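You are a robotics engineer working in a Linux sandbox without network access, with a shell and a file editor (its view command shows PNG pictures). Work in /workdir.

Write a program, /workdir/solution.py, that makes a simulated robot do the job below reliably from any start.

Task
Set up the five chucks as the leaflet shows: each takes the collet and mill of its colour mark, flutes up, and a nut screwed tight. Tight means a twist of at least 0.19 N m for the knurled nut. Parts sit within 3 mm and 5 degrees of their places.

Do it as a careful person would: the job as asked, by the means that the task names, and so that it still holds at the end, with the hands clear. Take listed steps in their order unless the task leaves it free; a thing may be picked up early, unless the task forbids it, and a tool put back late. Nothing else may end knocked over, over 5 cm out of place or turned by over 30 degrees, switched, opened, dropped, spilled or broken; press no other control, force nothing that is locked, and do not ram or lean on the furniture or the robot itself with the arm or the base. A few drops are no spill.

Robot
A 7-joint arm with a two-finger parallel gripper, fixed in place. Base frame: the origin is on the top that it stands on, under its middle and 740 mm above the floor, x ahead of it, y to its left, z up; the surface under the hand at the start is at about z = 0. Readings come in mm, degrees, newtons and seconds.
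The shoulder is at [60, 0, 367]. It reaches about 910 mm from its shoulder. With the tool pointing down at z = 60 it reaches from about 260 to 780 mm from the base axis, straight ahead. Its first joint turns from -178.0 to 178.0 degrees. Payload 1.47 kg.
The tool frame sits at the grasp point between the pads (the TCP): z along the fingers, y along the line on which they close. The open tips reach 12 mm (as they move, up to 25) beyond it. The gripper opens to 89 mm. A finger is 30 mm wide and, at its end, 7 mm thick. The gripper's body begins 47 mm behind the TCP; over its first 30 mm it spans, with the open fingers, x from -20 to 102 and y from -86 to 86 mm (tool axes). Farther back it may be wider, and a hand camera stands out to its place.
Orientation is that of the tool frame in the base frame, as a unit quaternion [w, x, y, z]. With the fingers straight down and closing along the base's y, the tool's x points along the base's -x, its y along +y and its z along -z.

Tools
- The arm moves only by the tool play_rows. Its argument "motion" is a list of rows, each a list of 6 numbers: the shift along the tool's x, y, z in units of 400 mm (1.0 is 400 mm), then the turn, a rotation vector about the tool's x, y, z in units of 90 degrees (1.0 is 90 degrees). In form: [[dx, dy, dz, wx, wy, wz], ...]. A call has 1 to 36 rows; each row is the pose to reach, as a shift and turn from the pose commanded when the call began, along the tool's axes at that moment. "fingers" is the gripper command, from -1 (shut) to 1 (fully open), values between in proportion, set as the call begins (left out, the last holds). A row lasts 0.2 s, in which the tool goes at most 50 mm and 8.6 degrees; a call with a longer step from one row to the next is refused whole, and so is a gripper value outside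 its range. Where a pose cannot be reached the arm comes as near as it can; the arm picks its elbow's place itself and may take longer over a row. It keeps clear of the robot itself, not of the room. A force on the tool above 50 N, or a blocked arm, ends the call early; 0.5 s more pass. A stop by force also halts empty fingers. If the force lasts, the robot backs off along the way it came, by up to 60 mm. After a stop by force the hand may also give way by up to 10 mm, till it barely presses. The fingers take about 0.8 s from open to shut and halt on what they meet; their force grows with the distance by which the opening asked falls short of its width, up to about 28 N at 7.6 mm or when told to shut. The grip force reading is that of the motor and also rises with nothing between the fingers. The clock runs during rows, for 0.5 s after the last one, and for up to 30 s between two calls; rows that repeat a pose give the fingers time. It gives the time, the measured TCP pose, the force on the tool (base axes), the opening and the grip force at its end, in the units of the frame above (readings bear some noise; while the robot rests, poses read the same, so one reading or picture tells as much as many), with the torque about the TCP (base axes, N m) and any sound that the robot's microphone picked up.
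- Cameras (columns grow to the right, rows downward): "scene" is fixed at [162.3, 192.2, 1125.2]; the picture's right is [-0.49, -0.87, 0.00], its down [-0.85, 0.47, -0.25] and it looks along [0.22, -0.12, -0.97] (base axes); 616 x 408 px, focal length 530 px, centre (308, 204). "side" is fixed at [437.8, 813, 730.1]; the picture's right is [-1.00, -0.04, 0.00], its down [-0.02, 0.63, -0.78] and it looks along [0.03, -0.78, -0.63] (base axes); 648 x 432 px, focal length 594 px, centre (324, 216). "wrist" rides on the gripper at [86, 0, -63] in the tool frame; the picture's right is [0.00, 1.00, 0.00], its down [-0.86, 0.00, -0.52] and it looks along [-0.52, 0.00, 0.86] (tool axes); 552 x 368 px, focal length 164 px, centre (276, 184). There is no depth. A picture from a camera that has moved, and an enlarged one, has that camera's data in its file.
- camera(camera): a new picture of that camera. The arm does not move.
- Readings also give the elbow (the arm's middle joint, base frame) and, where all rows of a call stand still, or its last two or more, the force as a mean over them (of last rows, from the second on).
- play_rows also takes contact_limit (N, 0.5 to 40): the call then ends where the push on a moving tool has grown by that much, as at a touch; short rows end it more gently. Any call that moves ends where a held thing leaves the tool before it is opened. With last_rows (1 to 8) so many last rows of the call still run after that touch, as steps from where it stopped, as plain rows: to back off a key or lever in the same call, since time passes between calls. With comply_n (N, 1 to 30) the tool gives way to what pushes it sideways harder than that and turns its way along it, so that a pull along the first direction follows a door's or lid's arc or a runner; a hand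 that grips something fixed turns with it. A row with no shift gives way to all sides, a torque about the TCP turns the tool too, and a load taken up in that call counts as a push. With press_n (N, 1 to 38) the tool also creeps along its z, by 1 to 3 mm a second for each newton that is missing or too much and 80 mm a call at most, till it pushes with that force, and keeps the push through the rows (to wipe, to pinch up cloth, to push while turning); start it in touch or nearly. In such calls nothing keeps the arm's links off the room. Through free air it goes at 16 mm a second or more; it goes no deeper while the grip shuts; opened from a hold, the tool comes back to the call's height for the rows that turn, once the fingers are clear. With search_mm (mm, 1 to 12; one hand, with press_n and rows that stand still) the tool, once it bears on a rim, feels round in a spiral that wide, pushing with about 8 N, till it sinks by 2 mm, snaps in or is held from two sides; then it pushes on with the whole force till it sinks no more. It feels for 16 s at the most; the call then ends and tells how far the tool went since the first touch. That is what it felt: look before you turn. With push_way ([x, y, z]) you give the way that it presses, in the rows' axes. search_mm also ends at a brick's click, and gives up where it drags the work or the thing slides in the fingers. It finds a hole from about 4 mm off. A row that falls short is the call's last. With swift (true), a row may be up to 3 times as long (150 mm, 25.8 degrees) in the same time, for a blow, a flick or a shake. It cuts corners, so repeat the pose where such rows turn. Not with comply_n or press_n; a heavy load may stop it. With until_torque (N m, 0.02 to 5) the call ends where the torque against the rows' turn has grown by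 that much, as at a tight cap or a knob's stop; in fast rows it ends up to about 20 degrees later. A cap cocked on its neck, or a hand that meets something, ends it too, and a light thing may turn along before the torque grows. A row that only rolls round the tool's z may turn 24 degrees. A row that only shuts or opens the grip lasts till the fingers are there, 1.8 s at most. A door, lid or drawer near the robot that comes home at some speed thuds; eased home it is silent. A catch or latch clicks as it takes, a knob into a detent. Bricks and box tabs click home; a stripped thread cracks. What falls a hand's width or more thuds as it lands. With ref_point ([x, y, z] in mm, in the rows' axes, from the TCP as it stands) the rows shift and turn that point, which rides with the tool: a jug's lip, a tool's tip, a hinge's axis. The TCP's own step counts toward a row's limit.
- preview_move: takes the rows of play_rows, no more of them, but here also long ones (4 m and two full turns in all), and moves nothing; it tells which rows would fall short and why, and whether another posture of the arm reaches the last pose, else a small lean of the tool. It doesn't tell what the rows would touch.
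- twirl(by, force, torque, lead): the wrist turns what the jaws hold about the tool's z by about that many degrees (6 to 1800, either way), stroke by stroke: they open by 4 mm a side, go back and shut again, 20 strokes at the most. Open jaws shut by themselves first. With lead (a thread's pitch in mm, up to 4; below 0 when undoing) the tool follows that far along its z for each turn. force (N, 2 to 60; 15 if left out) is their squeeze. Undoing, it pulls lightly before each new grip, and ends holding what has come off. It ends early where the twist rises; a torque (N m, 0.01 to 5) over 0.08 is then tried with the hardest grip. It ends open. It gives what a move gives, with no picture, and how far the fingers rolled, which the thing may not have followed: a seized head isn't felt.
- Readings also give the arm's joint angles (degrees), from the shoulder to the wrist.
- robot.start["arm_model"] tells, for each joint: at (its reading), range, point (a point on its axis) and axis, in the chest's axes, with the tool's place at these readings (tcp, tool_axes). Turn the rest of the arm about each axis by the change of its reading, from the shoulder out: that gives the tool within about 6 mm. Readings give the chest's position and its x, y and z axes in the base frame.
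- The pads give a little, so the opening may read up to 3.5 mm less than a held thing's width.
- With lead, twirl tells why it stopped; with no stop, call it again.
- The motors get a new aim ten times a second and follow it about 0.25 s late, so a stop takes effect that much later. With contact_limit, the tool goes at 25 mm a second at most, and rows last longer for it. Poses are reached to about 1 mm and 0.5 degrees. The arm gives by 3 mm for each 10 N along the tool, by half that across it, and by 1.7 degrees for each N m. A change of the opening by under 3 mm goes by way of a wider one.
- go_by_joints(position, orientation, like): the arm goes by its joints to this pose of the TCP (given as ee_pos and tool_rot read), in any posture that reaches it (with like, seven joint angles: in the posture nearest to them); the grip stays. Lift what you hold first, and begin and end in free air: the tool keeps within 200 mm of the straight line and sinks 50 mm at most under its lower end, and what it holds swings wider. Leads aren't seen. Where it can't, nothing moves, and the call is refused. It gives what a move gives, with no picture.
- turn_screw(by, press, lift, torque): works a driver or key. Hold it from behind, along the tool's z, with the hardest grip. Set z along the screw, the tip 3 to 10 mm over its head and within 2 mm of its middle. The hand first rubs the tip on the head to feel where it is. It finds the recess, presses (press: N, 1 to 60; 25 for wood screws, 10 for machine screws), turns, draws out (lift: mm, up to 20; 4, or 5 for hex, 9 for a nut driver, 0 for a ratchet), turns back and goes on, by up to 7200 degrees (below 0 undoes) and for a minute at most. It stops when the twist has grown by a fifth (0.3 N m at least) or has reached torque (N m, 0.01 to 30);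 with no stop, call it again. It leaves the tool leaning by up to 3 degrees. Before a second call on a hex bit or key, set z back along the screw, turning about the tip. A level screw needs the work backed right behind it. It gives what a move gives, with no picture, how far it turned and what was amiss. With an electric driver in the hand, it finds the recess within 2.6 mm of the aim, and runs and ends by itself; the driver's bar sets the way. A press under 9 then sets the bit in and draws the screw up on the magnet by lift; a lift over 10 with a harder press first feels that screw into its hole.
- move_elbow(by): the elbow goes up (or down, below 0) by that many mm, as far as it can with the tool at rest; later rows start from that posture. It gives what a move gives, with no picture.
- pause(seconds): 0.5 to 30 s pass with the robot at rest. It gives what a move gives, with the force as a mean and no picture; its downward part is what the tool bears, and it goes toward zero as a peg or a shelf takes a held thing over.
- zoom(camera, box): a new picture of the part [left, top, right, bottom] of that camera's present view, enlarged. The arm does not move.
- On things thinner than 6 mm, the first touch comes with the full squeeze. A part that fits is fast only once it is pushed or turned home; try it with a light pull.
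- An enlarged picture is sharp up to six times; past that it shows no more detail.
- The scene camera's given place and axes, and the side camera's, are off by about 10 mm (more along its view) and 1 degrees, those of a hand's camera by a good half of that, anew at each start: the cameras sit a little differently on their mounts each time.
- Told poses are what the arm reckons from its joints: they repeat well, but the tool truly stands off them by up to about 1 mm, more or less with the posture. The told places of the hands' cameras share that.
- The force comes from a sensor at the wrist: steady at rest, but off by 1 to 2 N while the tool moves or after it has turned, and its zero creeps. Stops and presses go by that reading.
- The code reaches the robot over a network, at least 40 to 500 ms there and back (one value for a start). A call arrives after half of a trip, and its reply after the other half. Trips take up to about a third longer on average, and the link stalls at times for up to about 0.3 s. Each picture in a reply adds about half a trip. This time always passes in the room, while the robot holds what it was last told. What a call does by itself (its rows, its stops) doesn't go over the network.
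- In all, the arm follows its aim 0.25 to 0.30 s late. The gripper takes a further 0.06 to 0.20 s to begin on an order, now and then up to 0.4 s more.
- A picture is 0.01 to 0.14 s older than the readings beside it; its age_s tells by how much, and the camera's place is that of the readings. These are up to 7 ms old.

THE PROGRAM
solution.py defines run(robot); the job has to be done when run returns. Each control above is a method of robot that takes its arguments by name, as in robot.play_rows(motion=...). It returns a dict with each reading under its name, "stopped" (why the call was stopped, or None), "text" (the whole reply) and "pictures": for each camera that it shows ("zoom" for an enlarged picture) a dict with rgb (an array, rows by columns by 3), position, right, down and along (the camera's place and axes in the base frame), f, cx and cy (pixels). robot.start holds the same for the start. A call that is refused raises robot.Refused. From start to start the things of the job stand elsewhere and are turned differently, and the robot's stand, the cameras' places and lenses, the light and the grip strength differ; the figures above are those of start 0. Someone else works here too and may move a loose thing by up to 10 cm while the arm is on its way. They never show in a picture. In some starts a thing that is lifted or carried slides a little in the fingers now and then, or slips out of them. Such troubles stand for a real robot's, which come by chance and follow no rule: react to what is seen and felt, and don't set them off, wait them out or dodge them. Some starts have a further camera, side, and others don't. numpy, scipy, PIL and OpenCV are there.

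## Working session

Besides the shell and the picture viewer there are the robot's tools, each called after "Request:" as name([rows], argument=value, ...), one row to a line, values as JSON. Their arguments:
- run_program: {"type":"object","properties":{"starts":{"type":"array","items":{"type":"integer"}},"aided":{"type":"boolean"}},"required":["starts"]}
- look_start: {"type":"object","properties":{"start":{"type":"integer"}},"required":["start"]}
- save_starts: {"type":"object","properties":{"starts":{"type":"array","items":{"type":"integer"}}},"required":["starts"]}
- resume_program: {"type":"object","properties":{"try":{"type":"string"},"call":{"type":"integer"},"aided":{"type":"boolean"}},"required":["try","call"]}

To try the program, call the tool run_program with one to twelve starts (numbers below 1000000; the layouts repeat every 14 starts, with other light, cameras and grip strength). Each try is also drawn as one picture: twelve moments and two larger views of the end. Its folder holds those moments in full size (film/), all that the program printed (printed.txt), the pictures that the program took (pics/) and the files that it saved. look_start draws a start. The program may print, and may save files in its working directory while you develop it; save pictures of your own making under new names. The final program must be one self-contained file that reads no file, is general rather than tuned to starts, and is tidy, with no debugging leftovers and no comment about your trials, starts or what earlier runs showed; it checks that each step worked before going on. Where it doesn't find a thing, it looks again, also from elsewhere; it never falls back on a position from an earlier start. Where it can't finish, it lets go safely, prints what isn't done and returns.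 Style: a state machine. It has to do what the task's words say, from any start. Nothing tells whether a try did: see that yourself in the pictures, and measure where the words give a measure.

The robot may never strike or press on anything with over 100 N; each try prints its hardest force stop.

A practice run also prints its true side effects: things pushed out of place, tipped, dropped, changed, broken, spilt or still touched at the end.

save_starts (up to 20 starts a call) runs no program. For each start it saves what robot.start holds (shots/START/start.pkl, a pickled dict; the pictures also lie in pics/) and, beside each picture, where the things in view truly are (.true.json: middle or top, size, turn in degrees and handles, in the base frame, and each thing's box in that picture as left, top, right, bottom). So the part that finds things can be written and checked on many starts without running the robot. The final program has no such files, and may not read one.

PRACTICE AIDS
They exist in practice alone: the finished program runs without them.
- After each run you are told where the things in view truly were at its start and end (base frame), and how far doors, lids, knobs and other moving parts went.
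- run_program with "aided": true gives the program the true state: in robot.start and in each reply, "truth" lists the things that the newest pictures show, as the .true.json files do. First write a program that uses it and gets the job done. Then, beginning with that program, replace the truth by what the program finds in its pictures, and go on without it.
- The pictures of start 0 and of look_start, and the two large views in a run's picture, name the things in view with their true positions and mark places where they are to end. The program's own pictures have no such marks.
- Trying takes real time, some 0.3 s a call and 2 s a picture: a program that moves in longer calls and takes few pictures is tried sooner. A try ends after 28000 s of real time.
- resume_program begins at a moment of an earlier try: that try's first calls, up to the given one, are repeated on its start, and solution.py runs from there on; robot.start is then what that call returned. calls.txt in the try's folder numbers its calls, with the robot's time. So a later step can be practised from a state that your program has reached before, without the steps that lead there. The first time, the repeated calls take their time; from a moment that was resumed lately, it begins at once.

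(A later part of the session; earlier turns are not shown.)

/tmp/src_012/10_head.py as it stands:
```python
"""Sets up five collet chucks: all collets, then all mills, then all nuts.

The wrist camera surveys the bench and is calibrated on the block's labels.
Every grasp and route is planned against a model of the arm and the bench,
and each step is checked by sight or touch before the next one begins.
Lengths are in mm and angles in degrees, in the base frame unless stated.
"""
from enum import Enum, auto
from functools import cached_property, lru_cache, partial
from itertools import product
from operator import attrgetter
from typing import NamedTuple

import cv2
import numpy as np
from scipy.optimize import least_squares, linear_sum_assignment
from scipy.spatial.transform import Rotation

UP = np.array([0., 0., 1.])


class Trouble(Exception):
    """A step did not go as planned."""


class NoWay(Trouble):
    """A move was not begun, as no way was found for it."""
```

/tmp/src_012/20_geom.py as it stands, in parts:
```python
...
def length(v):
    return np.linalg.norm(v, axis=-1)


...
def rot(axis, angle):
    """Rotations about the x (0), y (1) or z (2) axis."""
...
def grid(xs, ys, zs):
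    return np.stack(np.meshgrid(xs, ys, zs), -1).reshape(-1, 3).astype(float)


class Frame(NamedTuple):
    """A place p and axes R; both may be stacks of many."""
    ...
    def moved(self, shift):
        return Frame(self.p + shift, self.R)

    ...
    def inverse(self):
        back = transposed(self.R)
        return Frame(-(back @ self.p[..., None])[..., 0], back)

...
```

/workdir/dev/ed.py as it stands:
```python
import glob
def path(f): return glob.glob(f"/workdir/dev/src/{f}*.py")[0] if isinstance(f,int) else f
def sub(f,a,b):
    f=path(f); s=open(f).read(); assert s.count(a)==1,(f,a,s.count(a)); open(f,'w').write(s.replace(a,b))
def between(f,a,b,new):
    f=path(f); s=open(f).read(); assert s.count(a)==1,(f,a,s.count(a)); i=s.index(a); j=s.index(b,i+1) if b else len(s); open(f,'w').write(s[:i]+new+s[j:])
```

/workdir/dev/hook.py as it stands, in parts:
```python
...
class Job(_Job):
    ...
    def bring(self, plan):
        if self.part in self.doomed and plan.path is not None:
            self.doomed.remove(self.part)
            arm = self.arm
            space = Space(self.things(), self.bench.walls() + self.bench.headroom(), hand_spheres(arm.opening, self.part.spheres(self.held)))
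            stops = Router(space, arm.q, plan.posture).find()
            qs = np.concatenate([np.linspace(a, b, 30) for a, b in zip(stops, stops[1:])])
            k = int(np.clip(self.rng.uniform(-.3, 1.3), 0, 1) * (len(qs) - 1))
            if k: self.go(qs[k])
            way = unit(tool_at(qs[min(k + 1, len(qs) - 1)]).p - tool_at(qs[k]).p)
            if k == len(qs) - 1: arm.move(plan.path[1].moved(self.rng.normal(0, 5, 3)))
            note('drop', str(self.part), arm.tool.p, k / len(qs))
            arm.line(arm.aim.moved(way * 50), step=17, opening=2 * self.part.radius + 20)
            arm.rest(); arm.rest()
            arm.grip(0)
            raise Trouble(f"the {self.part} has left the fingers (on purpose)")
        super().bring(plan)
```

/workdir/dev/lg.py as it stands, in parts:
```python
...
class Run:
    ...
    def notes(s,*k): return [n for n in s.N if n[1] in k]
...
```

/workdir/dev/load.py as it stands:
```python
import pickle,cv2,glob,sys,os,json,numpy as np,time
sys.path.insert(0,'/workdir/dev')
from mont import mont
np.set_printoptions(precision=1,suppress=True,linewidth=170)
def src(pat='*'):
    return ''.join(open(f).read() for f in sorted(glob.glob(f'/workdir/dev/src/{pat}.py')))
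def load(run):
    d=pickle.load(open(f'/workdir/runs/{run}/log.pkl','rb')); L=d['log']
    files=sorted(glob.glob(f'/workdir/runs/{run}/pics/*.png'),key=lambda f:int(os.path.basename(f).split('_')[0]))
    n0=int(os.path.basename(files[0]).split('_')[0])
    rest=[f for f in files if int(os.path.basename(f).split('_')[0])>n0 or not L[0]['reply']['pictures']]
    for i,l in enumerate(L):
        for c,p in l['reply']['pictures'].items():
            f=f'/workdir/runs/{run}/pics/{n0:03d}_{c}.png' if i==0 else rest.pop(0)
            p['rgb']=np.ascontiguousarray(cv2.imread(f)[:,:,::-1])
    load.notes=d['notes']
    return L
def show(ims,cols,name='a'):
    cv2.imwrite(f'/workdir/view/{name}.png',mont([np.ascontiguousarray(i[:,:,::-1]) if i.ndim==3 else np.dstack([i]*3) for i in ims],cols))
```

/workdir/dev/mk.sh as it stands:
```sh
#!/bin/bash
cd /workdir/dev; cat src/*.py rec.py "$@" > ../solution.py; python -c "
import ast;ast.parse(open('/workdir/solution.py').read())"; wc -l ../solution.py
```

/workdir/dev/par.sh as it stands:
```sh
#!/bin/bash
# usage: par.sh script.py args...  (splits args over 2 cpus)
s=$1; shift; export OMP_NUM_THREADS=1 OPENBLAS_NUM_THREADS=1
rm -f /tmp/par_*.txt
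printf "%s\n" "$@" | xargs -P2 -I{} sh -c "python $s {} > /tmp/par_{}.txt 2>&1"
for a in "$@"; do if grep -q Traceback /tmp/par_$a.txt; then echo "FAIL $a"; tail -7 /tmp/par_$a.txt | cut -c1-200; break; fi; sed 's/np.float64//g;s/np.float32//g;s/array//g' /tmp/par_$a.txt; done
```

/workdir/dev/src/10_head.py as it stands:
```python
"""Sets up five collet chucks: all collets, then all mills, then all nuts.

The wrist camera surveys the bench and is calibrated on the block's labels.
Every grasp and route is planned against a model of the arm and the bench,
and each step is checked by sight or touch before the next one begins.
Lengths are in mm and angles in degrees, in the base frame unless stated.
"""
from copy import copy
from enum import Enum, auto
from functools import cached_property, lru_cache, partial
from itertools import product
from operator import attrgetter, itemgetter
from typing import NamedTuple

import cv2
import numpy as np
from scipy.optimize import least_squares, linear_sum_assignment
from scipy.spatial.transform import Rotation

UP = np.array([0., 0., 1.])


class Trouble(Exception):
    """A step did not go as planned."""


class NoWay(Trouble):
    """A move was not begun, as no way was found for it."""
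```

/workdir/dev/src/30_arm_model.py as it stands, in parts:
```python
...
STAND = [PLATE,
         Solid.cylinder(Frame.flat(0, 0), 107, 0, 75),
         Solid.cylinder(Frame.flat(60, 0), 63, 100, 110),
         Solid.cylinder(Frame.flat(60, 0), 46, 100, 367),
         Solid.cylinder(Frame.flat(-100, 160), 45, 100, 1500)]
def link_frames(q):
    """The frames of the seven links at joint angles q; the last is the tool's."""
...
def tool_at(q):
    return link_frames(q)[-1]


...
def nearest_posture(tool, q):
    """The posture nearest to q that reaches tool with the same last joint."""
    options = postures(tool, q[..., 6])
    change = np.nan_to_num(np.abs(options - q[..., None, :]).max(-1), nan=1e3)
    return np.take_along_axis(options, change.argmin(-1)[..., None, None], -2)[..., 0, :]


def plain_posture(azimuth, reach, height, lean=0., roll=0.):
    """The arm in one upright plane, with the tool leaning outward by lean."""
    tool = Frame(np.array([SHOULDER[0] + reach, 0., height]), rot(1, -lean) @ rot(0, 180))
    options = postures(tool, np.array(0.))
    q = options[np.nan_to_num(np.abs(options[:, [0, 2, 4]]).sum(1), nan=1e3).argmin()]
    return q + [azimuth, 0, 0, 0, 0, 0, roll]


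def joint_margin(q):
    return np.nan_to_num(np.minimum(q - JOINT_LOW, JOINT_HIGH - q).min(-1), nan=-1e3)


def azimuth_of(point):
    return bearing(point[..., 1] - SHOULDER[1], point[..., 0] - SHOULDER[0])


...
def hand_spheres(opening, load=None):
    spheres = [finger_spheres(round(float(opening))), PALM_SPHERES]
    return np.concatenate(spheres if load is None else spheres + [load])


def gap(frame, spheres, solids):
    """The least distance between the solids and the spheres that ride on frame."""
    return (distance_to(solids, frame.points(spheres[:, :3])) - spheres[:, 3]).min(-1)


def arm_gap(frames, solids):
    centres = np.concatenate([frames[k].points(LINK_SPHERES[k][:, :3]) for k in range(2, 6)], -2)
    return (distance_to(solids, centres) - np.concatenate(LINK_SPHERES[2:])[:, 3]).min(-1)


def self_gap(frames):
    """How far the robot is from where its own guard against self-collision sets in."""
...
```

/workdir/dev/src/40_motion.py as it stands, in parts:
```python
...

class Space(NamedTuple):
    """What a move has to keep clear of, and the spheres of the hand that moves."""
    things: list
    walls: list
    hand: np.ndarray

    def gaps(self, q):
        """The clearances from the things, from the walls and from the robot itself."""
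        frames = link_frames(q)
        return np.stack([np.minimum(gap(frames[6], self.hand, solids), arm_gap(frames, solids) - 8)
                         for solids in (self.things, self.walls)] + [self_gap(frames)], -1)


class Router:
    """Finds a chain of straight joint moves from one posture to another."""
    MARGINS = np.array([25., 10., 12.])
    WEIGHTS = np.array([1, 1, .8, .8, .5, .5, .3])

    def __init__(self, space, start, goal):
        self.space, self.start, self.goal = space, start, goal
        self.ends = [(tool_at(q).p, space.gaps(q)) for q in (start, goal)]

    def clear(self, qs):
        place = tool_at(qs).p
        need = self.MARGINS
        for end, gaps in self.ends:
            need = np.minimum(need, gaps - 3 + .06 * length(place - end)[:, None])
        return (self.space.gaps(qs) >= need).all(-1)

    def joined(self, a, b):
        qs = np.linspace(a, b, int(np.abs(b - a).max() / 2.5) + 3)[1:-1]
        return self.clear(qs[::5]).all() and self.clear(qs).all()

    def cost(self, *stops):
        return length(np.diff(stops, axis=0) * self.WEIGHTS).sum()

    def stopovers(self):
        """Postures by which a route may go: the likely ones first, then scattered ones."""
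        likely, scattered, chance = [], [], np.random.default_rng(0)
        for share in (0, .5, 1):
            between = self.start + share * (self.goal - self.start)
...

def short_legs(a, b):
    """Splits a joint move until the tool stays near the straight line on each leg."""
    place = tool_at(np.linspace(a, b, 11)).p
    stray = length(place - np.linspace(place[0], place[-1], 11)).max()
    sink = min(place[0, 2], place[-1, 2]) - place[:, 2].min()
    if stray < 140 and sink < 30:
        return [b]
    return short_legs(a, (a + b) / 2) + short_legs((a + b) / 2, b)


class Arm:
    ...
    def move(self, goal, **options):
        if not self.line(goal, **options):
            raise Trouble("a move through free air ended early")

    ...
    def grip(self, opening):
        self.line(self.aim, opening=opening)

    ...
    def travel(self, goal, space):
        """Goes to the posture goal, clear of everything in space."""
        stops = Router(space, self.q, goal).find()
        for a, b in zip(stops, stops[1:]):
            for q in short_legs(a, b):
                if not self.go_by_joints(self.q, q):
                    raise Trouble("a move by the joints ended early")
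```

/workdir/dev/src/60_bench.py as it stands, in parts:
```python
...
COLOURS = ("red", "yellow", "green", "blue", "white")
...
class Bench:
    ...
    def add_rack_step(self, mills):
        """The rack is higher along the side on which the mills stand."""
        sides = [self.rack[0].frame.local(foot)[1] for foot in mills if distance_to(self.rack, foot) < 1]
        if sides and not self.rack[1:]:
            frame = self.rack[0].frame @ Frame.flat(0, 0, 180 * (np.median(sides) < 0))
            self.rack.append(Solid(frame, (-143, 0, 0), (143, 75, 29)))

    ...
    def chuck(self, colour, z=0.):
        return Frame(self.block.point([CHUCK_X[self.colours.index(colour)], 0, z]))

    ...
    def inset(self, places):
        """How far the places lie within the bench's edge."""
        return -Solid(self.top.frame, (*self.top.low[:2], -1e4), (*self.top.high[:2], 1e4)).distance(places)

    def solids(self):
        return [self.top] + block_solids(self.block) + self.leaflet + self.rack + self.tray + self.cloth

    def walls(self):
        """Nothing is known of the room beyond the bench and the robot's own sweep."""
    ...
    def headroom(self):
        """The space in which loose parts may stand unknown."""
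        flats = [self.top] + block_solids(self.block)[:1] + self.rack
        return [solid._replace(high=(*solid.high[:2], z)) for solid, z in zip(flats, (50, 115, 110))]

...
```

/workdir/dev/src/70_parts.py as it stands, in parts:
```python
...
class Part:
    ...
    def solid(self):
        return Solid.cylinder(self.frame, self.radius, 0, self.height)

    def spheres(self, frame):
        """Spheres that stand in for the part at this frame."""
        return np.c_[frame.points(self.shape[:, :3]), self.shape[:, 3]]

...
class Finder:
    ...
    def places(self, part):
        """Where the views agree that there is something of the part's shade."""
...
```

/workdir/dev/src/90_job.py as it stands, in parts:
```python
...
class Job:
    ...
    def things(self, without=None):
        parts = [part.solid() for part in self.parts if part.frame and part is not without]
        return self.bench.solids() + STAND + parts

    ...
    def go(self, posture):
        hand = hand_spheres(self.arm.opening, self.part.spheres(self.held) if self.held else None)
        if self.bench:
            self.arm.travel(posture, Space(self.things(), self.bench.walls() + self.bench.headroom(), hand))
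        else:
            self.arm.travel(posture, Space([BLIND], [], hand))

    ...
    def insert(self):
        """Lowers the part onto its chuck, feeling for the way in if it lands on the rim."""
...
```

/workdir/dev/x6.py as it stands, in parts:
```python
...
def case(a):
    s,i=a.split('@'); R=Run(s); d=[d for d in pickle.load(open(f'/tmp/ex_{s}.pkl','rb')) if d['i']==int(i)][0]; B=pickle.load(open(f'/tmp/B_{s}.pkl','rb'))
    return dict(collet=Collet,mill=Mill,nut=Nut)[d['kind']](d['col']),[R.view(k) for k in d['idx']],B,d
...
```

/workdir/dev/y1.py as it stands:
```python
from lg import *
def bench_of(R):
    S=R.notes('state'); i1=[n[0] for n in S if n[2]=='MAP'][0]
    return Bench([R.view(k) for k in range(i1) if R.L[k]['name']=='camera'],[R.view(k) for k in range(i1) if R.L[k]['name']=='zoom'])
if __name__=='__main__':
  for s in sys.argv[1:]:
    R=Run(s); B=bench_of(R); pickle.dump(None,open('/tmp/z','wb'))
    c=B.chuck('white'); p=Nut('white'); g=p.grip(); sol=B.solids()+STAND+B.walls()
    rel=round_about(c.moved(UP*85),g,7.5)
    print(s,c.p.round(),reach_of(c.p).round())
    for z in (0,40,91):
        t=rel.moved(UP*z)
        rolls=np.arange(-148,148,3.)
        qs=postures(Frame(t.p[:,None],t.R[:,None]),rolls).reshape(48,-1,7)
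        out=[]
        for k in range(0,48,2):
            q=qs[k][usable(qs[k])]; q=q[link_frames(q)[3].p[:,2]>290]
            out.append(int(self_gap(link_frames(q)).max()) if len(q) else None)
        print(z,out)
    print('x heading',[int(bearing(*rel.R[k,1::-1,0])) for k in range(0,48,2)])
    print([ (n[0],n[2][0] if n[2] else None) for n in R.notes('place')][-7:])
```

```bash
cd /workdir/dev && cat > dr.py <<'E'
from lg import *
for s in sys.argv[1:]:
    R=Run(s)
    for n in R.notes('trouble'):
        print(s,n[0],n[2],n[3])
        if 'left the f' in n[3] or 'ended early' in n[3]:
            st=[m for m in R.notes('state') if m[0]<=n[0] and m[2]=='GRASP'][-1]; kind,col=st[3].split()[0],st[3].split()[3]
            for i in range(max(st[0]+3,n[0]-8),n[0]):
                l=R.L[i]; r=l['reply']
                if 'ee_pos' not in r: continue
                T=[t for t in r.get('truth',[]) if kind in t['name'] and (t['name'].startswith(col) or kind=='nut' and (t['tilt']>20 or length(np.array(t['centre'])-r['ee_pos'])<50))]
                x=[t[:110] for t in r.get('text','').split('\n') if any(w in t for w in('stop','reach','sound','hear'))]
                print('   ',i,l['name'][:5],r['time'],np.round(r['ee_pos']).tolist(),'o',r['opening'],'g',r['grasp_force'],[(t['centre'],t['tilt']) for t in T],x)
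E
python dr.py 017_140 017_141 017_143 017_145 | sed 's/\.0\b//g' | cut -c1-220
```

```text
017_140 84 CARRY the collet of the red chuck has left the fingers
    81 play_ 155.2 [570, 29, 51] o 30.8 g 27.9 [([571, 29, 20], 0)] []
    82 play_ 156.1 [570, 29, 71] o 30.8 g 27.8 [([570, 29, 40], 0)] []
    83 play_ 157.5 [570, 29, 132] o 14.4 g 1.7 [([573, 45, 29], 16)] []
017_140 114 APPROACH the collet of the red chuck rests otherwise than was thought
017_140 361 CARRY the nut of the white chuck has left the fingers
    357 play_ 617.2 [110, -354, 33] o 52.6 g 28 [([110, -354, 11], 0)] []
    358 play_ 618.2 [110, -354, 44] o 52.6 g 27.5 [([110, -354, 22], 0)] []
    359 play_ 620.2 [110, -353, 105] o 0 g 20.3 [] ['stopped in row 3: the held thing left the tool; the commanded pose is now the measured one']
    360 play_ 621.1 [110, -355, 105] o 0 g 20.6 [] []
017_141 267 GRASP the hand met something on its way to the nut of the red chuck
017_141 380 APPROACH the nut of the blue chuck rests otherwise than was thought
017_141 501 PARK the nut of the white chuck has left the fingers
    497 play_ 839.5 [139, -156, 40] o 53.8 g 24.4 [([139, -152, 19], 0)] []
    498 play_ 840.4 [139, -156, 52] o 53.8 g 23.8 [([139, -152, 31], 0)] []
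    499 play_ 842.3 [143, -186, 105] o 0 g 19.5 [] ['stopped in row 3: the held thing left the tool; the commanded pose is now the measured one']
    500 play_ 843.1 [142, -186, 105] o 0 g 19.5 [] []
017_143 314 CARRY a move by the joints ended early
    309 play_ 598.2 [314, -190, 33] o 52.5 g 20.5 [([313, -190, 11], 0)] []
    310 play_ 599.4 [313, -189, 45] o 52.5 g 20.6 [([313, -190, 22], 0)] []
    311 play_ 600.9 [314, -189, 105] o 52.5 g 20.7 [([313, -190, 83], 0)] []
    313 go_by 605.2 [453, -141, 210] o 0 g 17 [] ['stopped: the held thing left the tool; the commanded pose is now the measured one']
017_145 71 CARRY a move by the joints ended early
    64 play_ 163.6 [450, -46, 51] o 31.6 g 28.1 [([451, -46, 20], 0)] []
    65 play_ 165.3 [450, -46, 71] o 31.6 g 27.6 [([451, -47, 40], 0)] []
    66 play_ 166.9 [450, -46, 131] o 31.6 g 27.6 [([451, -47, 100], 0)] []
    69 go_by 170.7 [515, -2, 222] o 0 g 20.6 [([538, -5, 14], 82)] ['heard: thud']
    70 go_by 171.9 [515, -3, 221] o 0 g 20.3 [([539, -7, 14], 82)] ['stopped: the held thing left the tool; the commanded pose is now the measured one']
017_145 132 CARRY the collet of the yellow chuck has left the fingers
    128 play_ 283.6 [296, 214, 51] o 31.2 g 28.1 [([296, 215, 20], 0)] []
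    129 play_ 284.8 [296, 214, 72] o 30.8 g 0 [([299, 218, 21], 1)] []
    130 play_ 286 [297, 215, 71] o 0 g 21.7 [([299, 218, 20], 0)] ['stopped in row 1: the held thing left the tool; the commanded pose is now the measured one']
    131 play_ 287.8 [295, 214, 131] o 0 g 21.6 [([299, 218, 20], 0)] []
017_145 234 CARRY the mill of the blue chuck has left the fingers
    230 play_ 476 [637, 247, 84] o 9.6 g 27.6 [([638, 248, 43], 0)] []
    231 play_ 477.4 [636, 247, 116] o 0 g 17.4 [([638, 248, 43], 0)] []
    232 play_ 478.5 [637, 247, 117] o 0 g 22.9 [([638, 248, 43], 0)] ['stopped in row 1: the held thing left the tool; the commanded pose is now the measured one']
    233 play_ 480.1 [636, 247, 174] o 0 g 22.5 [([638, 248, 43], 0)] []
017_145 434 CARRY a move by the joints ended early
    429 play_ 882.5 [368, -409, 33] o 54 g 27.8 [([368, -410, 11], 0)] []
    430 play_ 883.9 [368, -409, 45] o 54 g 27.6 [([368, -410, 23], 0)] []
    431 play_ 885.7 [368, -410, 105] o 54 g 27.5 [([368, -410, 82], 0)] []
    433 go_by 891.4 [378, -424, 430] o 0 g 21.6 [([264, -660, 27], 90)] ['heard: thud', 'stopped: the held thing left the tool; the commanded pose is now the measured one']
017_145 654 CARRY the nut of the red chuck has left the fingers
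    650 play_ 1374.6 [248, 156, 33] o 52.8 g 27.2 [([248, 156, 11], 0), ([-2427, -2059, -713], 90)] []
    651 play_ 1375.9 [247, 156, 45] o 52.8 g 28.1 [([248, 156, 23], 0), ([-2427, -2059, -713], 90)] []
    652 play_ 1378.3 [247, 156, 105] o 0 g 20.8 [([-2427, -2059, -713], 90)] ['stopped in row 3: the held thing left the tool; the commanded pose is now the measured one']
    653 play_ 1379.5 [247, 156, 105] o 0 g 21.1 [([-2427, -2059, -713], 90)] []
```

```bash
cd /workdir/dev && cat > cs.py <<'E'
from lg import *
for d in sorted(sum((glob.glob(f'/workdir/runs/{r}_start*') for r in sys.argv[1:]),[])):
    if not os.path.exists(d+'/log.pkl'): continue
    X=pickle.load(open(d+'/log.pkl','rb')); N=X['notes']; L=X['log']; S=[n for n in N if n[1]=='state']; out={}
    for a,b in zip(S,S[1:]):
        if a[2] in('CARRY','PARK'):
            i=a[0]-1
            while 'ee_pos' not in L[i]['reply']: i-=1
            rs=[L[i]['reply']]+[L[k]['reply'] for k in range(a[0],b[0]) if L[k]['name']=='go_by_joints' and 'ee_pos' in L[k]['reply']]
            if len(rs)<2: continue
            qs=np.concatenate([np.linspace(u['joint angles'],v['joint angles'],20) for u,v in zip(rs,rs[1:])])
            out.setdefault(a[3][0],[]).append('%d/%.0f'%(tool_at(qs).p[:,2].max(),rs[-1]['time']-rs[0]['time']))
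    print(d[-3:],' | '.join(k+' '+' '.join(v) for k,v in out.items()))
E
python cs.py 013 017
```

```text
121 c 210/3 217/4 191/3 307/6 312/8 | m 203/2 312/4 235/3 306/5 228/3 | n 330/7 228/6 229/6 230/8 104/2 104/1 104/2 104/1 104/2 105/2 104/1 104/1 105/1 105/1 104/2
122 c 168/3 286/5 176/2 224/5 365/8 | m 233/2 269/3 237/3 202/1 383/5 231/3 | n 238/8 285/8 229/6 297/6 105/2 321/8
123 c 211/6 191/3 191/3 259/4 236/4 | m 208/2 342/5 240/3 296/5 233/3 | n 429/8 330/8 222/4 215/5 107/3 104/1 104/1 104/2 104/1 104/1 105/1 103/1 104/1 104/1 104/1
124 c 214/3 230/3 303/4 408/10 250/11 | m 204/2 249/3 232/3 270/5 231/3 | n 331/8 208/9 230/4 229/7 209/16
140 c 190/4 330/8 257/4 342/5 324/8 202/6 | m 223/3 260/3 246/3 367/4 242/3 | n 429/9 284/6 231/6 229/6 104/2 211/6
141 c 286/7 209/3 193/3 207/3 384/10 | m 224/2 272/3 251/3 418/8 246/3 | n 430/8 224/6 107/3 255/7 211/6 110/2 333/9
142 c 191/3 229/4 191/3 209/3 229/4 | m 222/2 256/3 244/3 292/7 249/3 | n 152/2 284/7 212/5 230/4 230/5 216/7
143 c 168/3 191/4 269/7 261/9 342/9 | m 240/3 243/3 258/4 242/3 277/4 | n 227/7 209/4 230/5 229/7 229/6 167/5 330/7
144 c 207/4 180/3 221/4 283/5 336/11 | m 222/3 265/4 248/4 281/4 236/3 | n 234/11 109/2 330/9 209/7 120/3 286/7 96/2 229/7
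145 c 221/5 204/7 217/5 240/5 165/3 336/8 | m 367/10 232/4 256/4 250/4 280/4 | n 229/10 430/6 252/9 299/15 106/3 329/8
146 c 206/3 189/4 230/4 250/8 334/11 | m 222/2 269/3 252/3 294/5 239/4 | n 330/9 106/2 429/8 230/5 266/8 208/10
```

```bash
cd /workdir/dev && cat > dd.py <<'E'
from lg import *
out=[]
for d in sorted(glob.glob('/workdir/runs/01[0-9]_start*')):
    if not os.path.exists(d+'/log.pkl'): continue
    X=pickle.load(open(d+'/log.pkl','rb')); N=X['notes']; L=X['log']
    for n in N:
        if n[1]=='drop':
            kind,col=n[2].split()[0],n[2].split()[3]; p=np.array(n[3])
            before=[np.array(t['centre']) for k in range(n[0]) for t in L[k]['reply'].get('truth',[]) if 'nut' in t['name']]
            pos=None
            for k in range(n[0]+3,min(n[0]+45,len(L))):
                T=[t for t in L[k]['reply'].get('truth',[]) if kind in t['name'] and (t['name'].startswith(col) or kind=='nut' and min(length(b-t['centre']) for b in before)>8)]
                if T and (pos is None or k<n[0]+12): pos=T[0]
            out.append((kind,int(p[2]),int(length(np.array(pos['centre'][:2])-p[:2])) if pos else -1))
for k in('collet','mill','nut'): print(k,sorted(o[1:] for o in out if o[0]==k))
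E
python dd.py
```

```text
collet [(122, 44), (130, 13), (132, 13), (137, 36), (142, 56), (165, 10), (166, 5), (168, 3), (169, 5), (172, 3), (177, 4), (179, 169), (180, 18), (183, 101), (187, 39), (193, 87), (194, 78), (247, 91), (250, 148)]
mill [(175, 8), (175, 10), (175, 12), (175, 38), (176, 9), (187, 54), (187, 55), (197, 194), (200, 175), (200, 182), (203, 23), (203, 31), (205, 55), (206, 4), (210, 102), (217, 170), (218, 14), (219, 56), (221, 14), (231, 19), (232, 5), (232, 18), (232, 78), (237, 48), (243, 434), (343, 24)]
nut [(77, 40), (104, 13), (105, 73), (110, 30), (112, 268), (117, 9), (202, 0), (257, 206)]
```

```bash
cd /workdir/dev && cp src/40_motion.py /tmp/40_old.py && cat > /tmp/e.py <<'E'
from ed import *
between(40,'''class Space(NamedTuple):''','''def short_legs(a, b):''','''class Space(NamedTuple):
    """What a move has to keep clear of, and the spheres of the hand that moves.

    toll gives, for places of the tool, how dear it is to pass there.
    """
    things: list
    walls: list
    hand: np.ndarray
    toll: Callable = None

    def gaps(self, q):
        """The clearances from the things, from the walls and from the robot itself."""
        frames = link_frames(q)
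        return np.stack([np.minimum(gap(frames[6], self.hand, solids), arm_gap(frames, solids) - 8)
                         for solids in (self.things, self.walls)] + [self_gap(frames)], -1)

    def tolls(self, qs):
        return self.toll(tool_at(qs).p) if self.toll else np.ones(len(qs))


class Router:
    """Finds a cheap chain of straight joint moves from one posture to another."""
    MARGINS = np.array([25., 10., 12.])
    WEIGHTS = np.array([1, 1, .8, .8, .5, .5, .3])
    HALT = 15.  # a stopover costs as much as a move by so many degrees

    def __init__(self, space, start, goal):
        self.space, self.start, self.goal = space, start, goal
        self.ends = [(tool_at(q).p, space.gaps(q)) for q in (start, goal)]

    def clear(self, qs):
        place = tool_at(qs).p
        need = self.MARGINS
        for end, gaps in self.ends:
            need = np.minimum(need, gaps - 3 + .06 * length(place - end)[:, None])
        return (self.space.gaps(qs) >= need).all(-1)

    def leg_cost(self, a, b):
        qs = np.linspace(a, b, int(np.abs(b - a).max() / 2.5) + 3)[1:-1]
        if not (self.clear(qs[::5]).all() and self.clear(qs).all()):
            return np.inf
        return (length((b - a) * self.WEIGHTS) + self.HALT) * self.space.tolls(qs).mean()

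    def stopovers(self):
        """Postures by which a route may go."""
        stops, chance = [], np.random.default_rng(0)
        for share in (0, .3, .7, 1):
            between = self.start + share * (self.goal - self.start)
            tool = tool_at(between)
            heights = np.array([tool.p[2], 130, 215, 260, 340]) - tool.p[2]
            shifts = grid((120, 0, -80, -180), (0, -100, 100), heights) @ rot(2, azimuth_of(tool.p)).T
            stops += [nearest_posture(tool.moved(shift), between) for shift in shifts]
            stops += [plain_posture(azimuth_of(tool.p), reach, height, lean, between[6])
                      for reach, height, lean in product((330, 430, 530), (130, 230, 330, 430), (0, 25))]
            stops += list(between + chance.normal(0, 12, (75, 7)) / self.WEIGHTS)
        stops = np.array(stops)
        stops = stops[joint_margin(stops) > 5]
        return stops[self.clear(stops)]

    def find(self):
        """Takes every leg for clear until it is on the cheapest route, and only then tests it."""
        direct = self.leg_cost(self.start, self.goal)
        if direct < np.inf and not self.space.toll:
            return [self.start, self.goal]
        stops = np.r_[[self.start, self.goal], self.stopovers()]
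        tolls = self.space.tolls(stops)
        costs = .55 * (length((stops - stops[:, None]) * self.WEIGHTS) + self.HALT) * (tolls + tolls[:, None])
        np.fill_diagonal(costs, 0)
        tested = costs == 0
        for _ in range(2500):
            route = cheapest_route(costs, 5)
            a, b = next((leg for leg in zip(route, route[1:]) if not tested[leg]), (0, 0))
            if a == b:
                break
            tested[[a, b], [b, a]], costs[[a, b], [b, a]] = True, self.leg_cost(stops[a], stops[b])
        if a != b or not route:
            raise NoWay("there is no clear route")
        return list(stops[route])


def cheapest_route(costs, legs):
    """The stops on the cheapest way from the first to the second, in at most so many legs; may be none."""
    totals, ways = costs[1], []
    for _ in range(legs - 1):
        sums = costs + totals
        ways.insert(0, sums.argmin(1))
        totals = sums[np.arange(len(costs)), ways[0]]
    route = [0]
    for way in ways:
        route.append(way[route[-1]])
    return list(dict.fromkeys(route + [1])) if totals[0] < np.inf else []


''')
sub(60,'''    def solids(self):''','''    def toll(self, places):
        """A part is best carried low and away from the edge, where a fall would do little harm."""
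        return (1 + (places[:, 2] / 170) ** 3) * (1 + 2 * np.exp(-np.maximum(self.inset(places), -200) / 100))

    def solids(self):''')
sub(90,'''            self.arm.travel(posture, Space(self.things(), self.bench.walls() + self.bench.headroom(), hand))
''','''            toll = self.bench.toll if self.held else None
            self.arm.travel(posture, Space(self.things(), self.bench.walls() + self.bench.headroom(), hand, toll))
''')
E
PYTHONPATH=. python /tmp/e.py; cat src/10_head.py | tail -18; sed -n '/def inset/,/def toll/p' src/60_bench.py; sed -n '/def nearest_posture/,/^def plain/p' src/30_arm_model.py
```

```text
from typing import NamedTuple

import cv2
import numpy as np
from scipy.optimize import least_squares, linear_sum_assignment
from scipy.spatial.transform import Rotation

UP = np.array([0., 0., 1.])


class Trouble(Exception):
    """A step did not go as planned."""


class NoWay(Trouble):
    """A move was not begun, as no way was found for it."""


    def inset(self, places):
        """How far the places lie within the bench's edge."""
        return -Solid(self.top.frame, (*self.top.low[:2], -1e4), (*self.top.high[:2], 1e4)).distance(places)

    def toll(self, places):
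def nearest_posture(tool, q):
    """The posture nearest to q that reaches tool with the same last joint."""
    options = postures(tool, q[..., 6])
    change = np.nan_to_num(np.abs(options - q[..., None, :]).max(-1), nan=1e3)
    return np.take_along_axis(options, change.argmin(-1)[..., None, None], -2)[..., 0, :]


def plain_posture(azimuth, reach, height, lean=0., roll=0.):
```

```bash
cd /workdir/dev && sed -i 's/^from typing import NamedTuple/from typing import Callable, NamedTuple/' src/10_head.py && cat > rt.py <<'E'
from y1 import *
s=sys.argv[1]; R=Run(s)
try: B=pickle.load(open(f'/tmp/B_{s}.pkl','rb'))
except Exception:
    B=bench_of(R); B.add_rack_step([x[2].p for x in R.notes('found')[0][2] if x[0]=='mill' and x[2]])
    for c in (Bench,Frame,Solid): c.__module__='lg'
    pickle.dump(B,open(f'/tmp/B_{s}.pkl','wb'))
P={str(p):p for p in [k(c) for k in (Collet,Mill,Nut) for c in COLOURS]}
S=R.notes('state','found'); out=[]; ts=[]; t2=[]
for a,b in zip(S,S[1:]):
    if a[1]=='found':
        for k,c,f in a[2]: P[f'{k} of the {c} chuck'].frame=f
        continue
    p=P.get(a[3])
    if a[2]=='VERIFY': p.frame=B.chuck(p.colour,p.seat)
    if a[2] in('CARRY','APPROACH'):
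        js=[k for k in range(a[0],b[0]) if R.L[k]['name']=='go_by_joints']
        if not js: continue
        q0=R.L[js[0]-1]['q']; q1=np.array(R.L[js[-1]]['kw']['like']); carry=a[2]=='CARRY'
        if carry:
            p.frame=None; T=tool_at(q1); held=T.inverse()@Frame(T.p-UP*p.grip().p[2])
        sp=Space(B.solids()+STAND+[o.solid() for o in P.values() if o.frame],B.walls()+B.headroom(),hand_spheres(2*p.radius,p.spheres(held) if carry else None),B.toll if carry else None)
        t0=time.time()
        try: st=Router(sp,q0,q1).find()
        except NoWay: out.append('NOWAY%d'%a[0]); continue
        (ts if carry else t2).append(time.time()-t0)
        if carry:
            qs=np.concatenate([np.linspace(u,v,20) for u,v in zip(st,st[1:])]); old=[q0]+[R.L[k]['q'] for k in js]; qo=np.concatenate([np.linspace(u,v,20) for u,v in zip(old,old[1:])])
            out.append('%s%d>%d/%d'%(p.kind[0],tool_at(qo).p[:,2].max(),tool_at(qs).p[:,2].max(),len(st)-1))
print(s,' '.join(out),'t %.1f %.1f | %.1f %.1f'%(np.mean(ts),max(ts),np.mean(t2),max(t2)))
E
./par.sh rt.py 017_140 017_141 017_143 017_145 017_146 013_124
```

```text
017_140 c190>172/2 c257>171/2 c342>193/3 c324>207/3 c202>150/3 m223>223/1 m260>224/3 m246>223/2 m367>235/3 m242>222/2 n429>208/4 n284>210/2 n231>209/2 n229>230/3 n211>215/2 t 1.1 2.3 | 0.7 6.7
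017_141 c286>206/2 c209>214/2 c193>171/2 c207>189/2 c384>260/4 m224>223/1 m272>228/2 m251>224/3 m418>223/3 m246>223/2 n430>209/3 n224>214/3 n255>209/3 n211>211/1 n333>216/2 t 1.0 2.7 | 0.5 4.5
017_143 c168>168/1 c191>168/2 c269>168/3 c261>203/2 c342>214/3 m240>222/2 m243>222/2 m258>226/2 m242>223/2 m277>222/3 n227>214/3 n209>230/1 n230>214/2 n229>214/3 n229>208/3 n330>209/3 t 1.1 3.0 | 0.7 5.1
017_145 c221>250/2 c204>153/2 c217>180/2 c240>172/2 c165>165/1 c336>215/4 m367>222/2 m232>232/1 m256>223/2 m250>229/2 m280>222/3 n229>214/3 n430>429/2 n252>217/2 n299>234/2 n329>209/2 t 1.0 4.3 | 0.6 4.2
017_146 c206>182/2 c189>214/2 c230>184/2 c250>175/3 c334>221/5 m222>223/1 m269>223/2 m252>223/3 m294>224/2 m239>222/2 n330>214/3 n429>208/2 n230>209/2 n266>224/2 n208>209/2 t 1.0 4.1 | 0.5 3.7
013_124 c214>184/2 c230>175/2 c303>205/2 c408>214/4 c250>264/4 m204>203/1 m249>206/2 m232>231/1 m270>212/3 m231>205/2 n331>209/2 n208>208/2 n230>226/2 n229>208/2 n209>218/3 t 0.8 1.9 | 0.6 3.4
```

```bash
cd /workdir/dev && cat > /tmp/e.py <<'E'
from ed import *
sub(40,'''raise Trouble("a move by the joints ended early")''','''raise Trouble(f"a move by the joints ended early ({self.reply['stopped']})")''')
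sub(40,'''raise Trouble("a move through free air ended early")''','''raise Trouble(f"a straight move ended early ({self.reply['stopped']})")''')
sub('hook.py',"self.part.spheres(self.held)))","self.part.spheres(self.held)), self.bench.toll)")
E
PYTHONPATH=. python /tmp/e.py; python - <<'E'
from lg import *
for s in ('017_141','017_146'):
    R=Run(s); n=[n for n in R.notes('trouble') if n[2]=='GRASP'][0]; kind='nut' if 'nut' in n[3] else 'red-t'
    for i in range(n[0]-6,n[0]+4):
        l=R.L[i]; r=l['reply']
        print(i,l['name'][:5],r.get('ee_pos'),r.get('force'),[(t['centre'],t['tilt']) for t in r.get('truth',[]) if kind in t['name'] and length(l['tool'].p[:2]-t['centre'][:2])<120])
E
```

```text
261 go_by [381.9, -422.2, 430.1] [-0.3, -0.1, 0.0] [([363.0, -396.0, 11.0], 0)]
262 go_by [362.9, -395.8, 104.6] [0.0, 0.5, 0.3] [([363.0, -396.0, 11.0], 0)]
263 zoom None None [([363.0, -396.0, 11.0], 0)]
264 play_ [363.4, -396.0, 104.6] [-0.3, 0.1, 0.2] [([363.0, -396.0, 11.0], 0)]
265 play_ [363.2, -396.2, 45.4] [-0.5, 0.0, 0.2] [([321.0, -431.0, 11.0], 0)]
266 play_ [363.3, -396.3, 41.4] [0.7, 0.1, 0.4] [([321.0, -431.0, 11.0], 0)]
267 pause [363.2, -396.3, 41.4] [0.7, -0.5, 0.8] [([321.0, -431.0, 11.0], 0)]
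268 play_ [362.7, -396.5, 41.6] [-0.4, -0.6, 1.3] [([322.0, -431.0, 11.0], 0)]
269 play_ [362.6, -395.0, 44.7] [0.4, -0.1, -0.4] [([322.0, -431.0, 11.0], 0)]
270 play_ [362.9, -394.4, 104.3] [0.2, -0.3, -0.3] [([322.0, -431.0, 11.0], 0)]
78 go_by [617.0, 143.6, 129.8] [-0.2, 0.3, 0.4] [([617.0, 144.0, 20.0], 0)]
79 zoom None None [([617.0, 144.0, 20.0], 0)]
80 play_ [616.7, 143.5, 130.1] [0.1, 0.1, 0.4] [([617.0, 144.0, 20.0], 0)]
81 play_ [616.3, 142.9, 70.3] [0.1, 0.2, -0.2] [([566.0, 93.0, 20.0], 0)]
82 play_ [616.5, 143.6, 50.0] [-0.1, 0.1, 0.2] [([566.0, 93.0, 20.0], 0)]
83 play_ [615.9, 143.2, 50.1] [-0.1, 0.2, 0.1] [([566.0, 93.0, 20.0], 0)]
84 pause [615.9, 143.2, 50.0] [0.0, 0.0, 0.4] [([566.0, 93.0, 20.0], 0)]
85 play_ [615.8, 143.2, 50.0] [-0.1, 0.1, 0.2] [([566.0, 93.0, 20.0], 0)]
86 play_ [616.6, 142.7, 70.2] [-0.1, -0.2, -0.1] [([566.0, 93.0, 20.0], 0)]
87 play_ [615.6, 143.2, 130.1] [-0.2, 0.1, 0.1] [([566.0, 93.0, 20.0], 0)]
```

```bash
cd /workdir/dev && ./mk.sh; cat > ok.py <<'E'
import sys,glob,re
for d in sorted(sum((glob.glob(f'/workdir/runs/{r}_start*') for r in sys.argv[1:]),[])): print(d, [f[len(d)+1:] for f in glob.glob(d+'/*')])
E
python ok.py 017 | head -1
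```

```text
2348 ../solution.py
/workdir/runs/017_start140 ['film', 'calls.txt', 'solution.py', 'printed.txt', 'pics', 'log.pkl', 'film.png']
```

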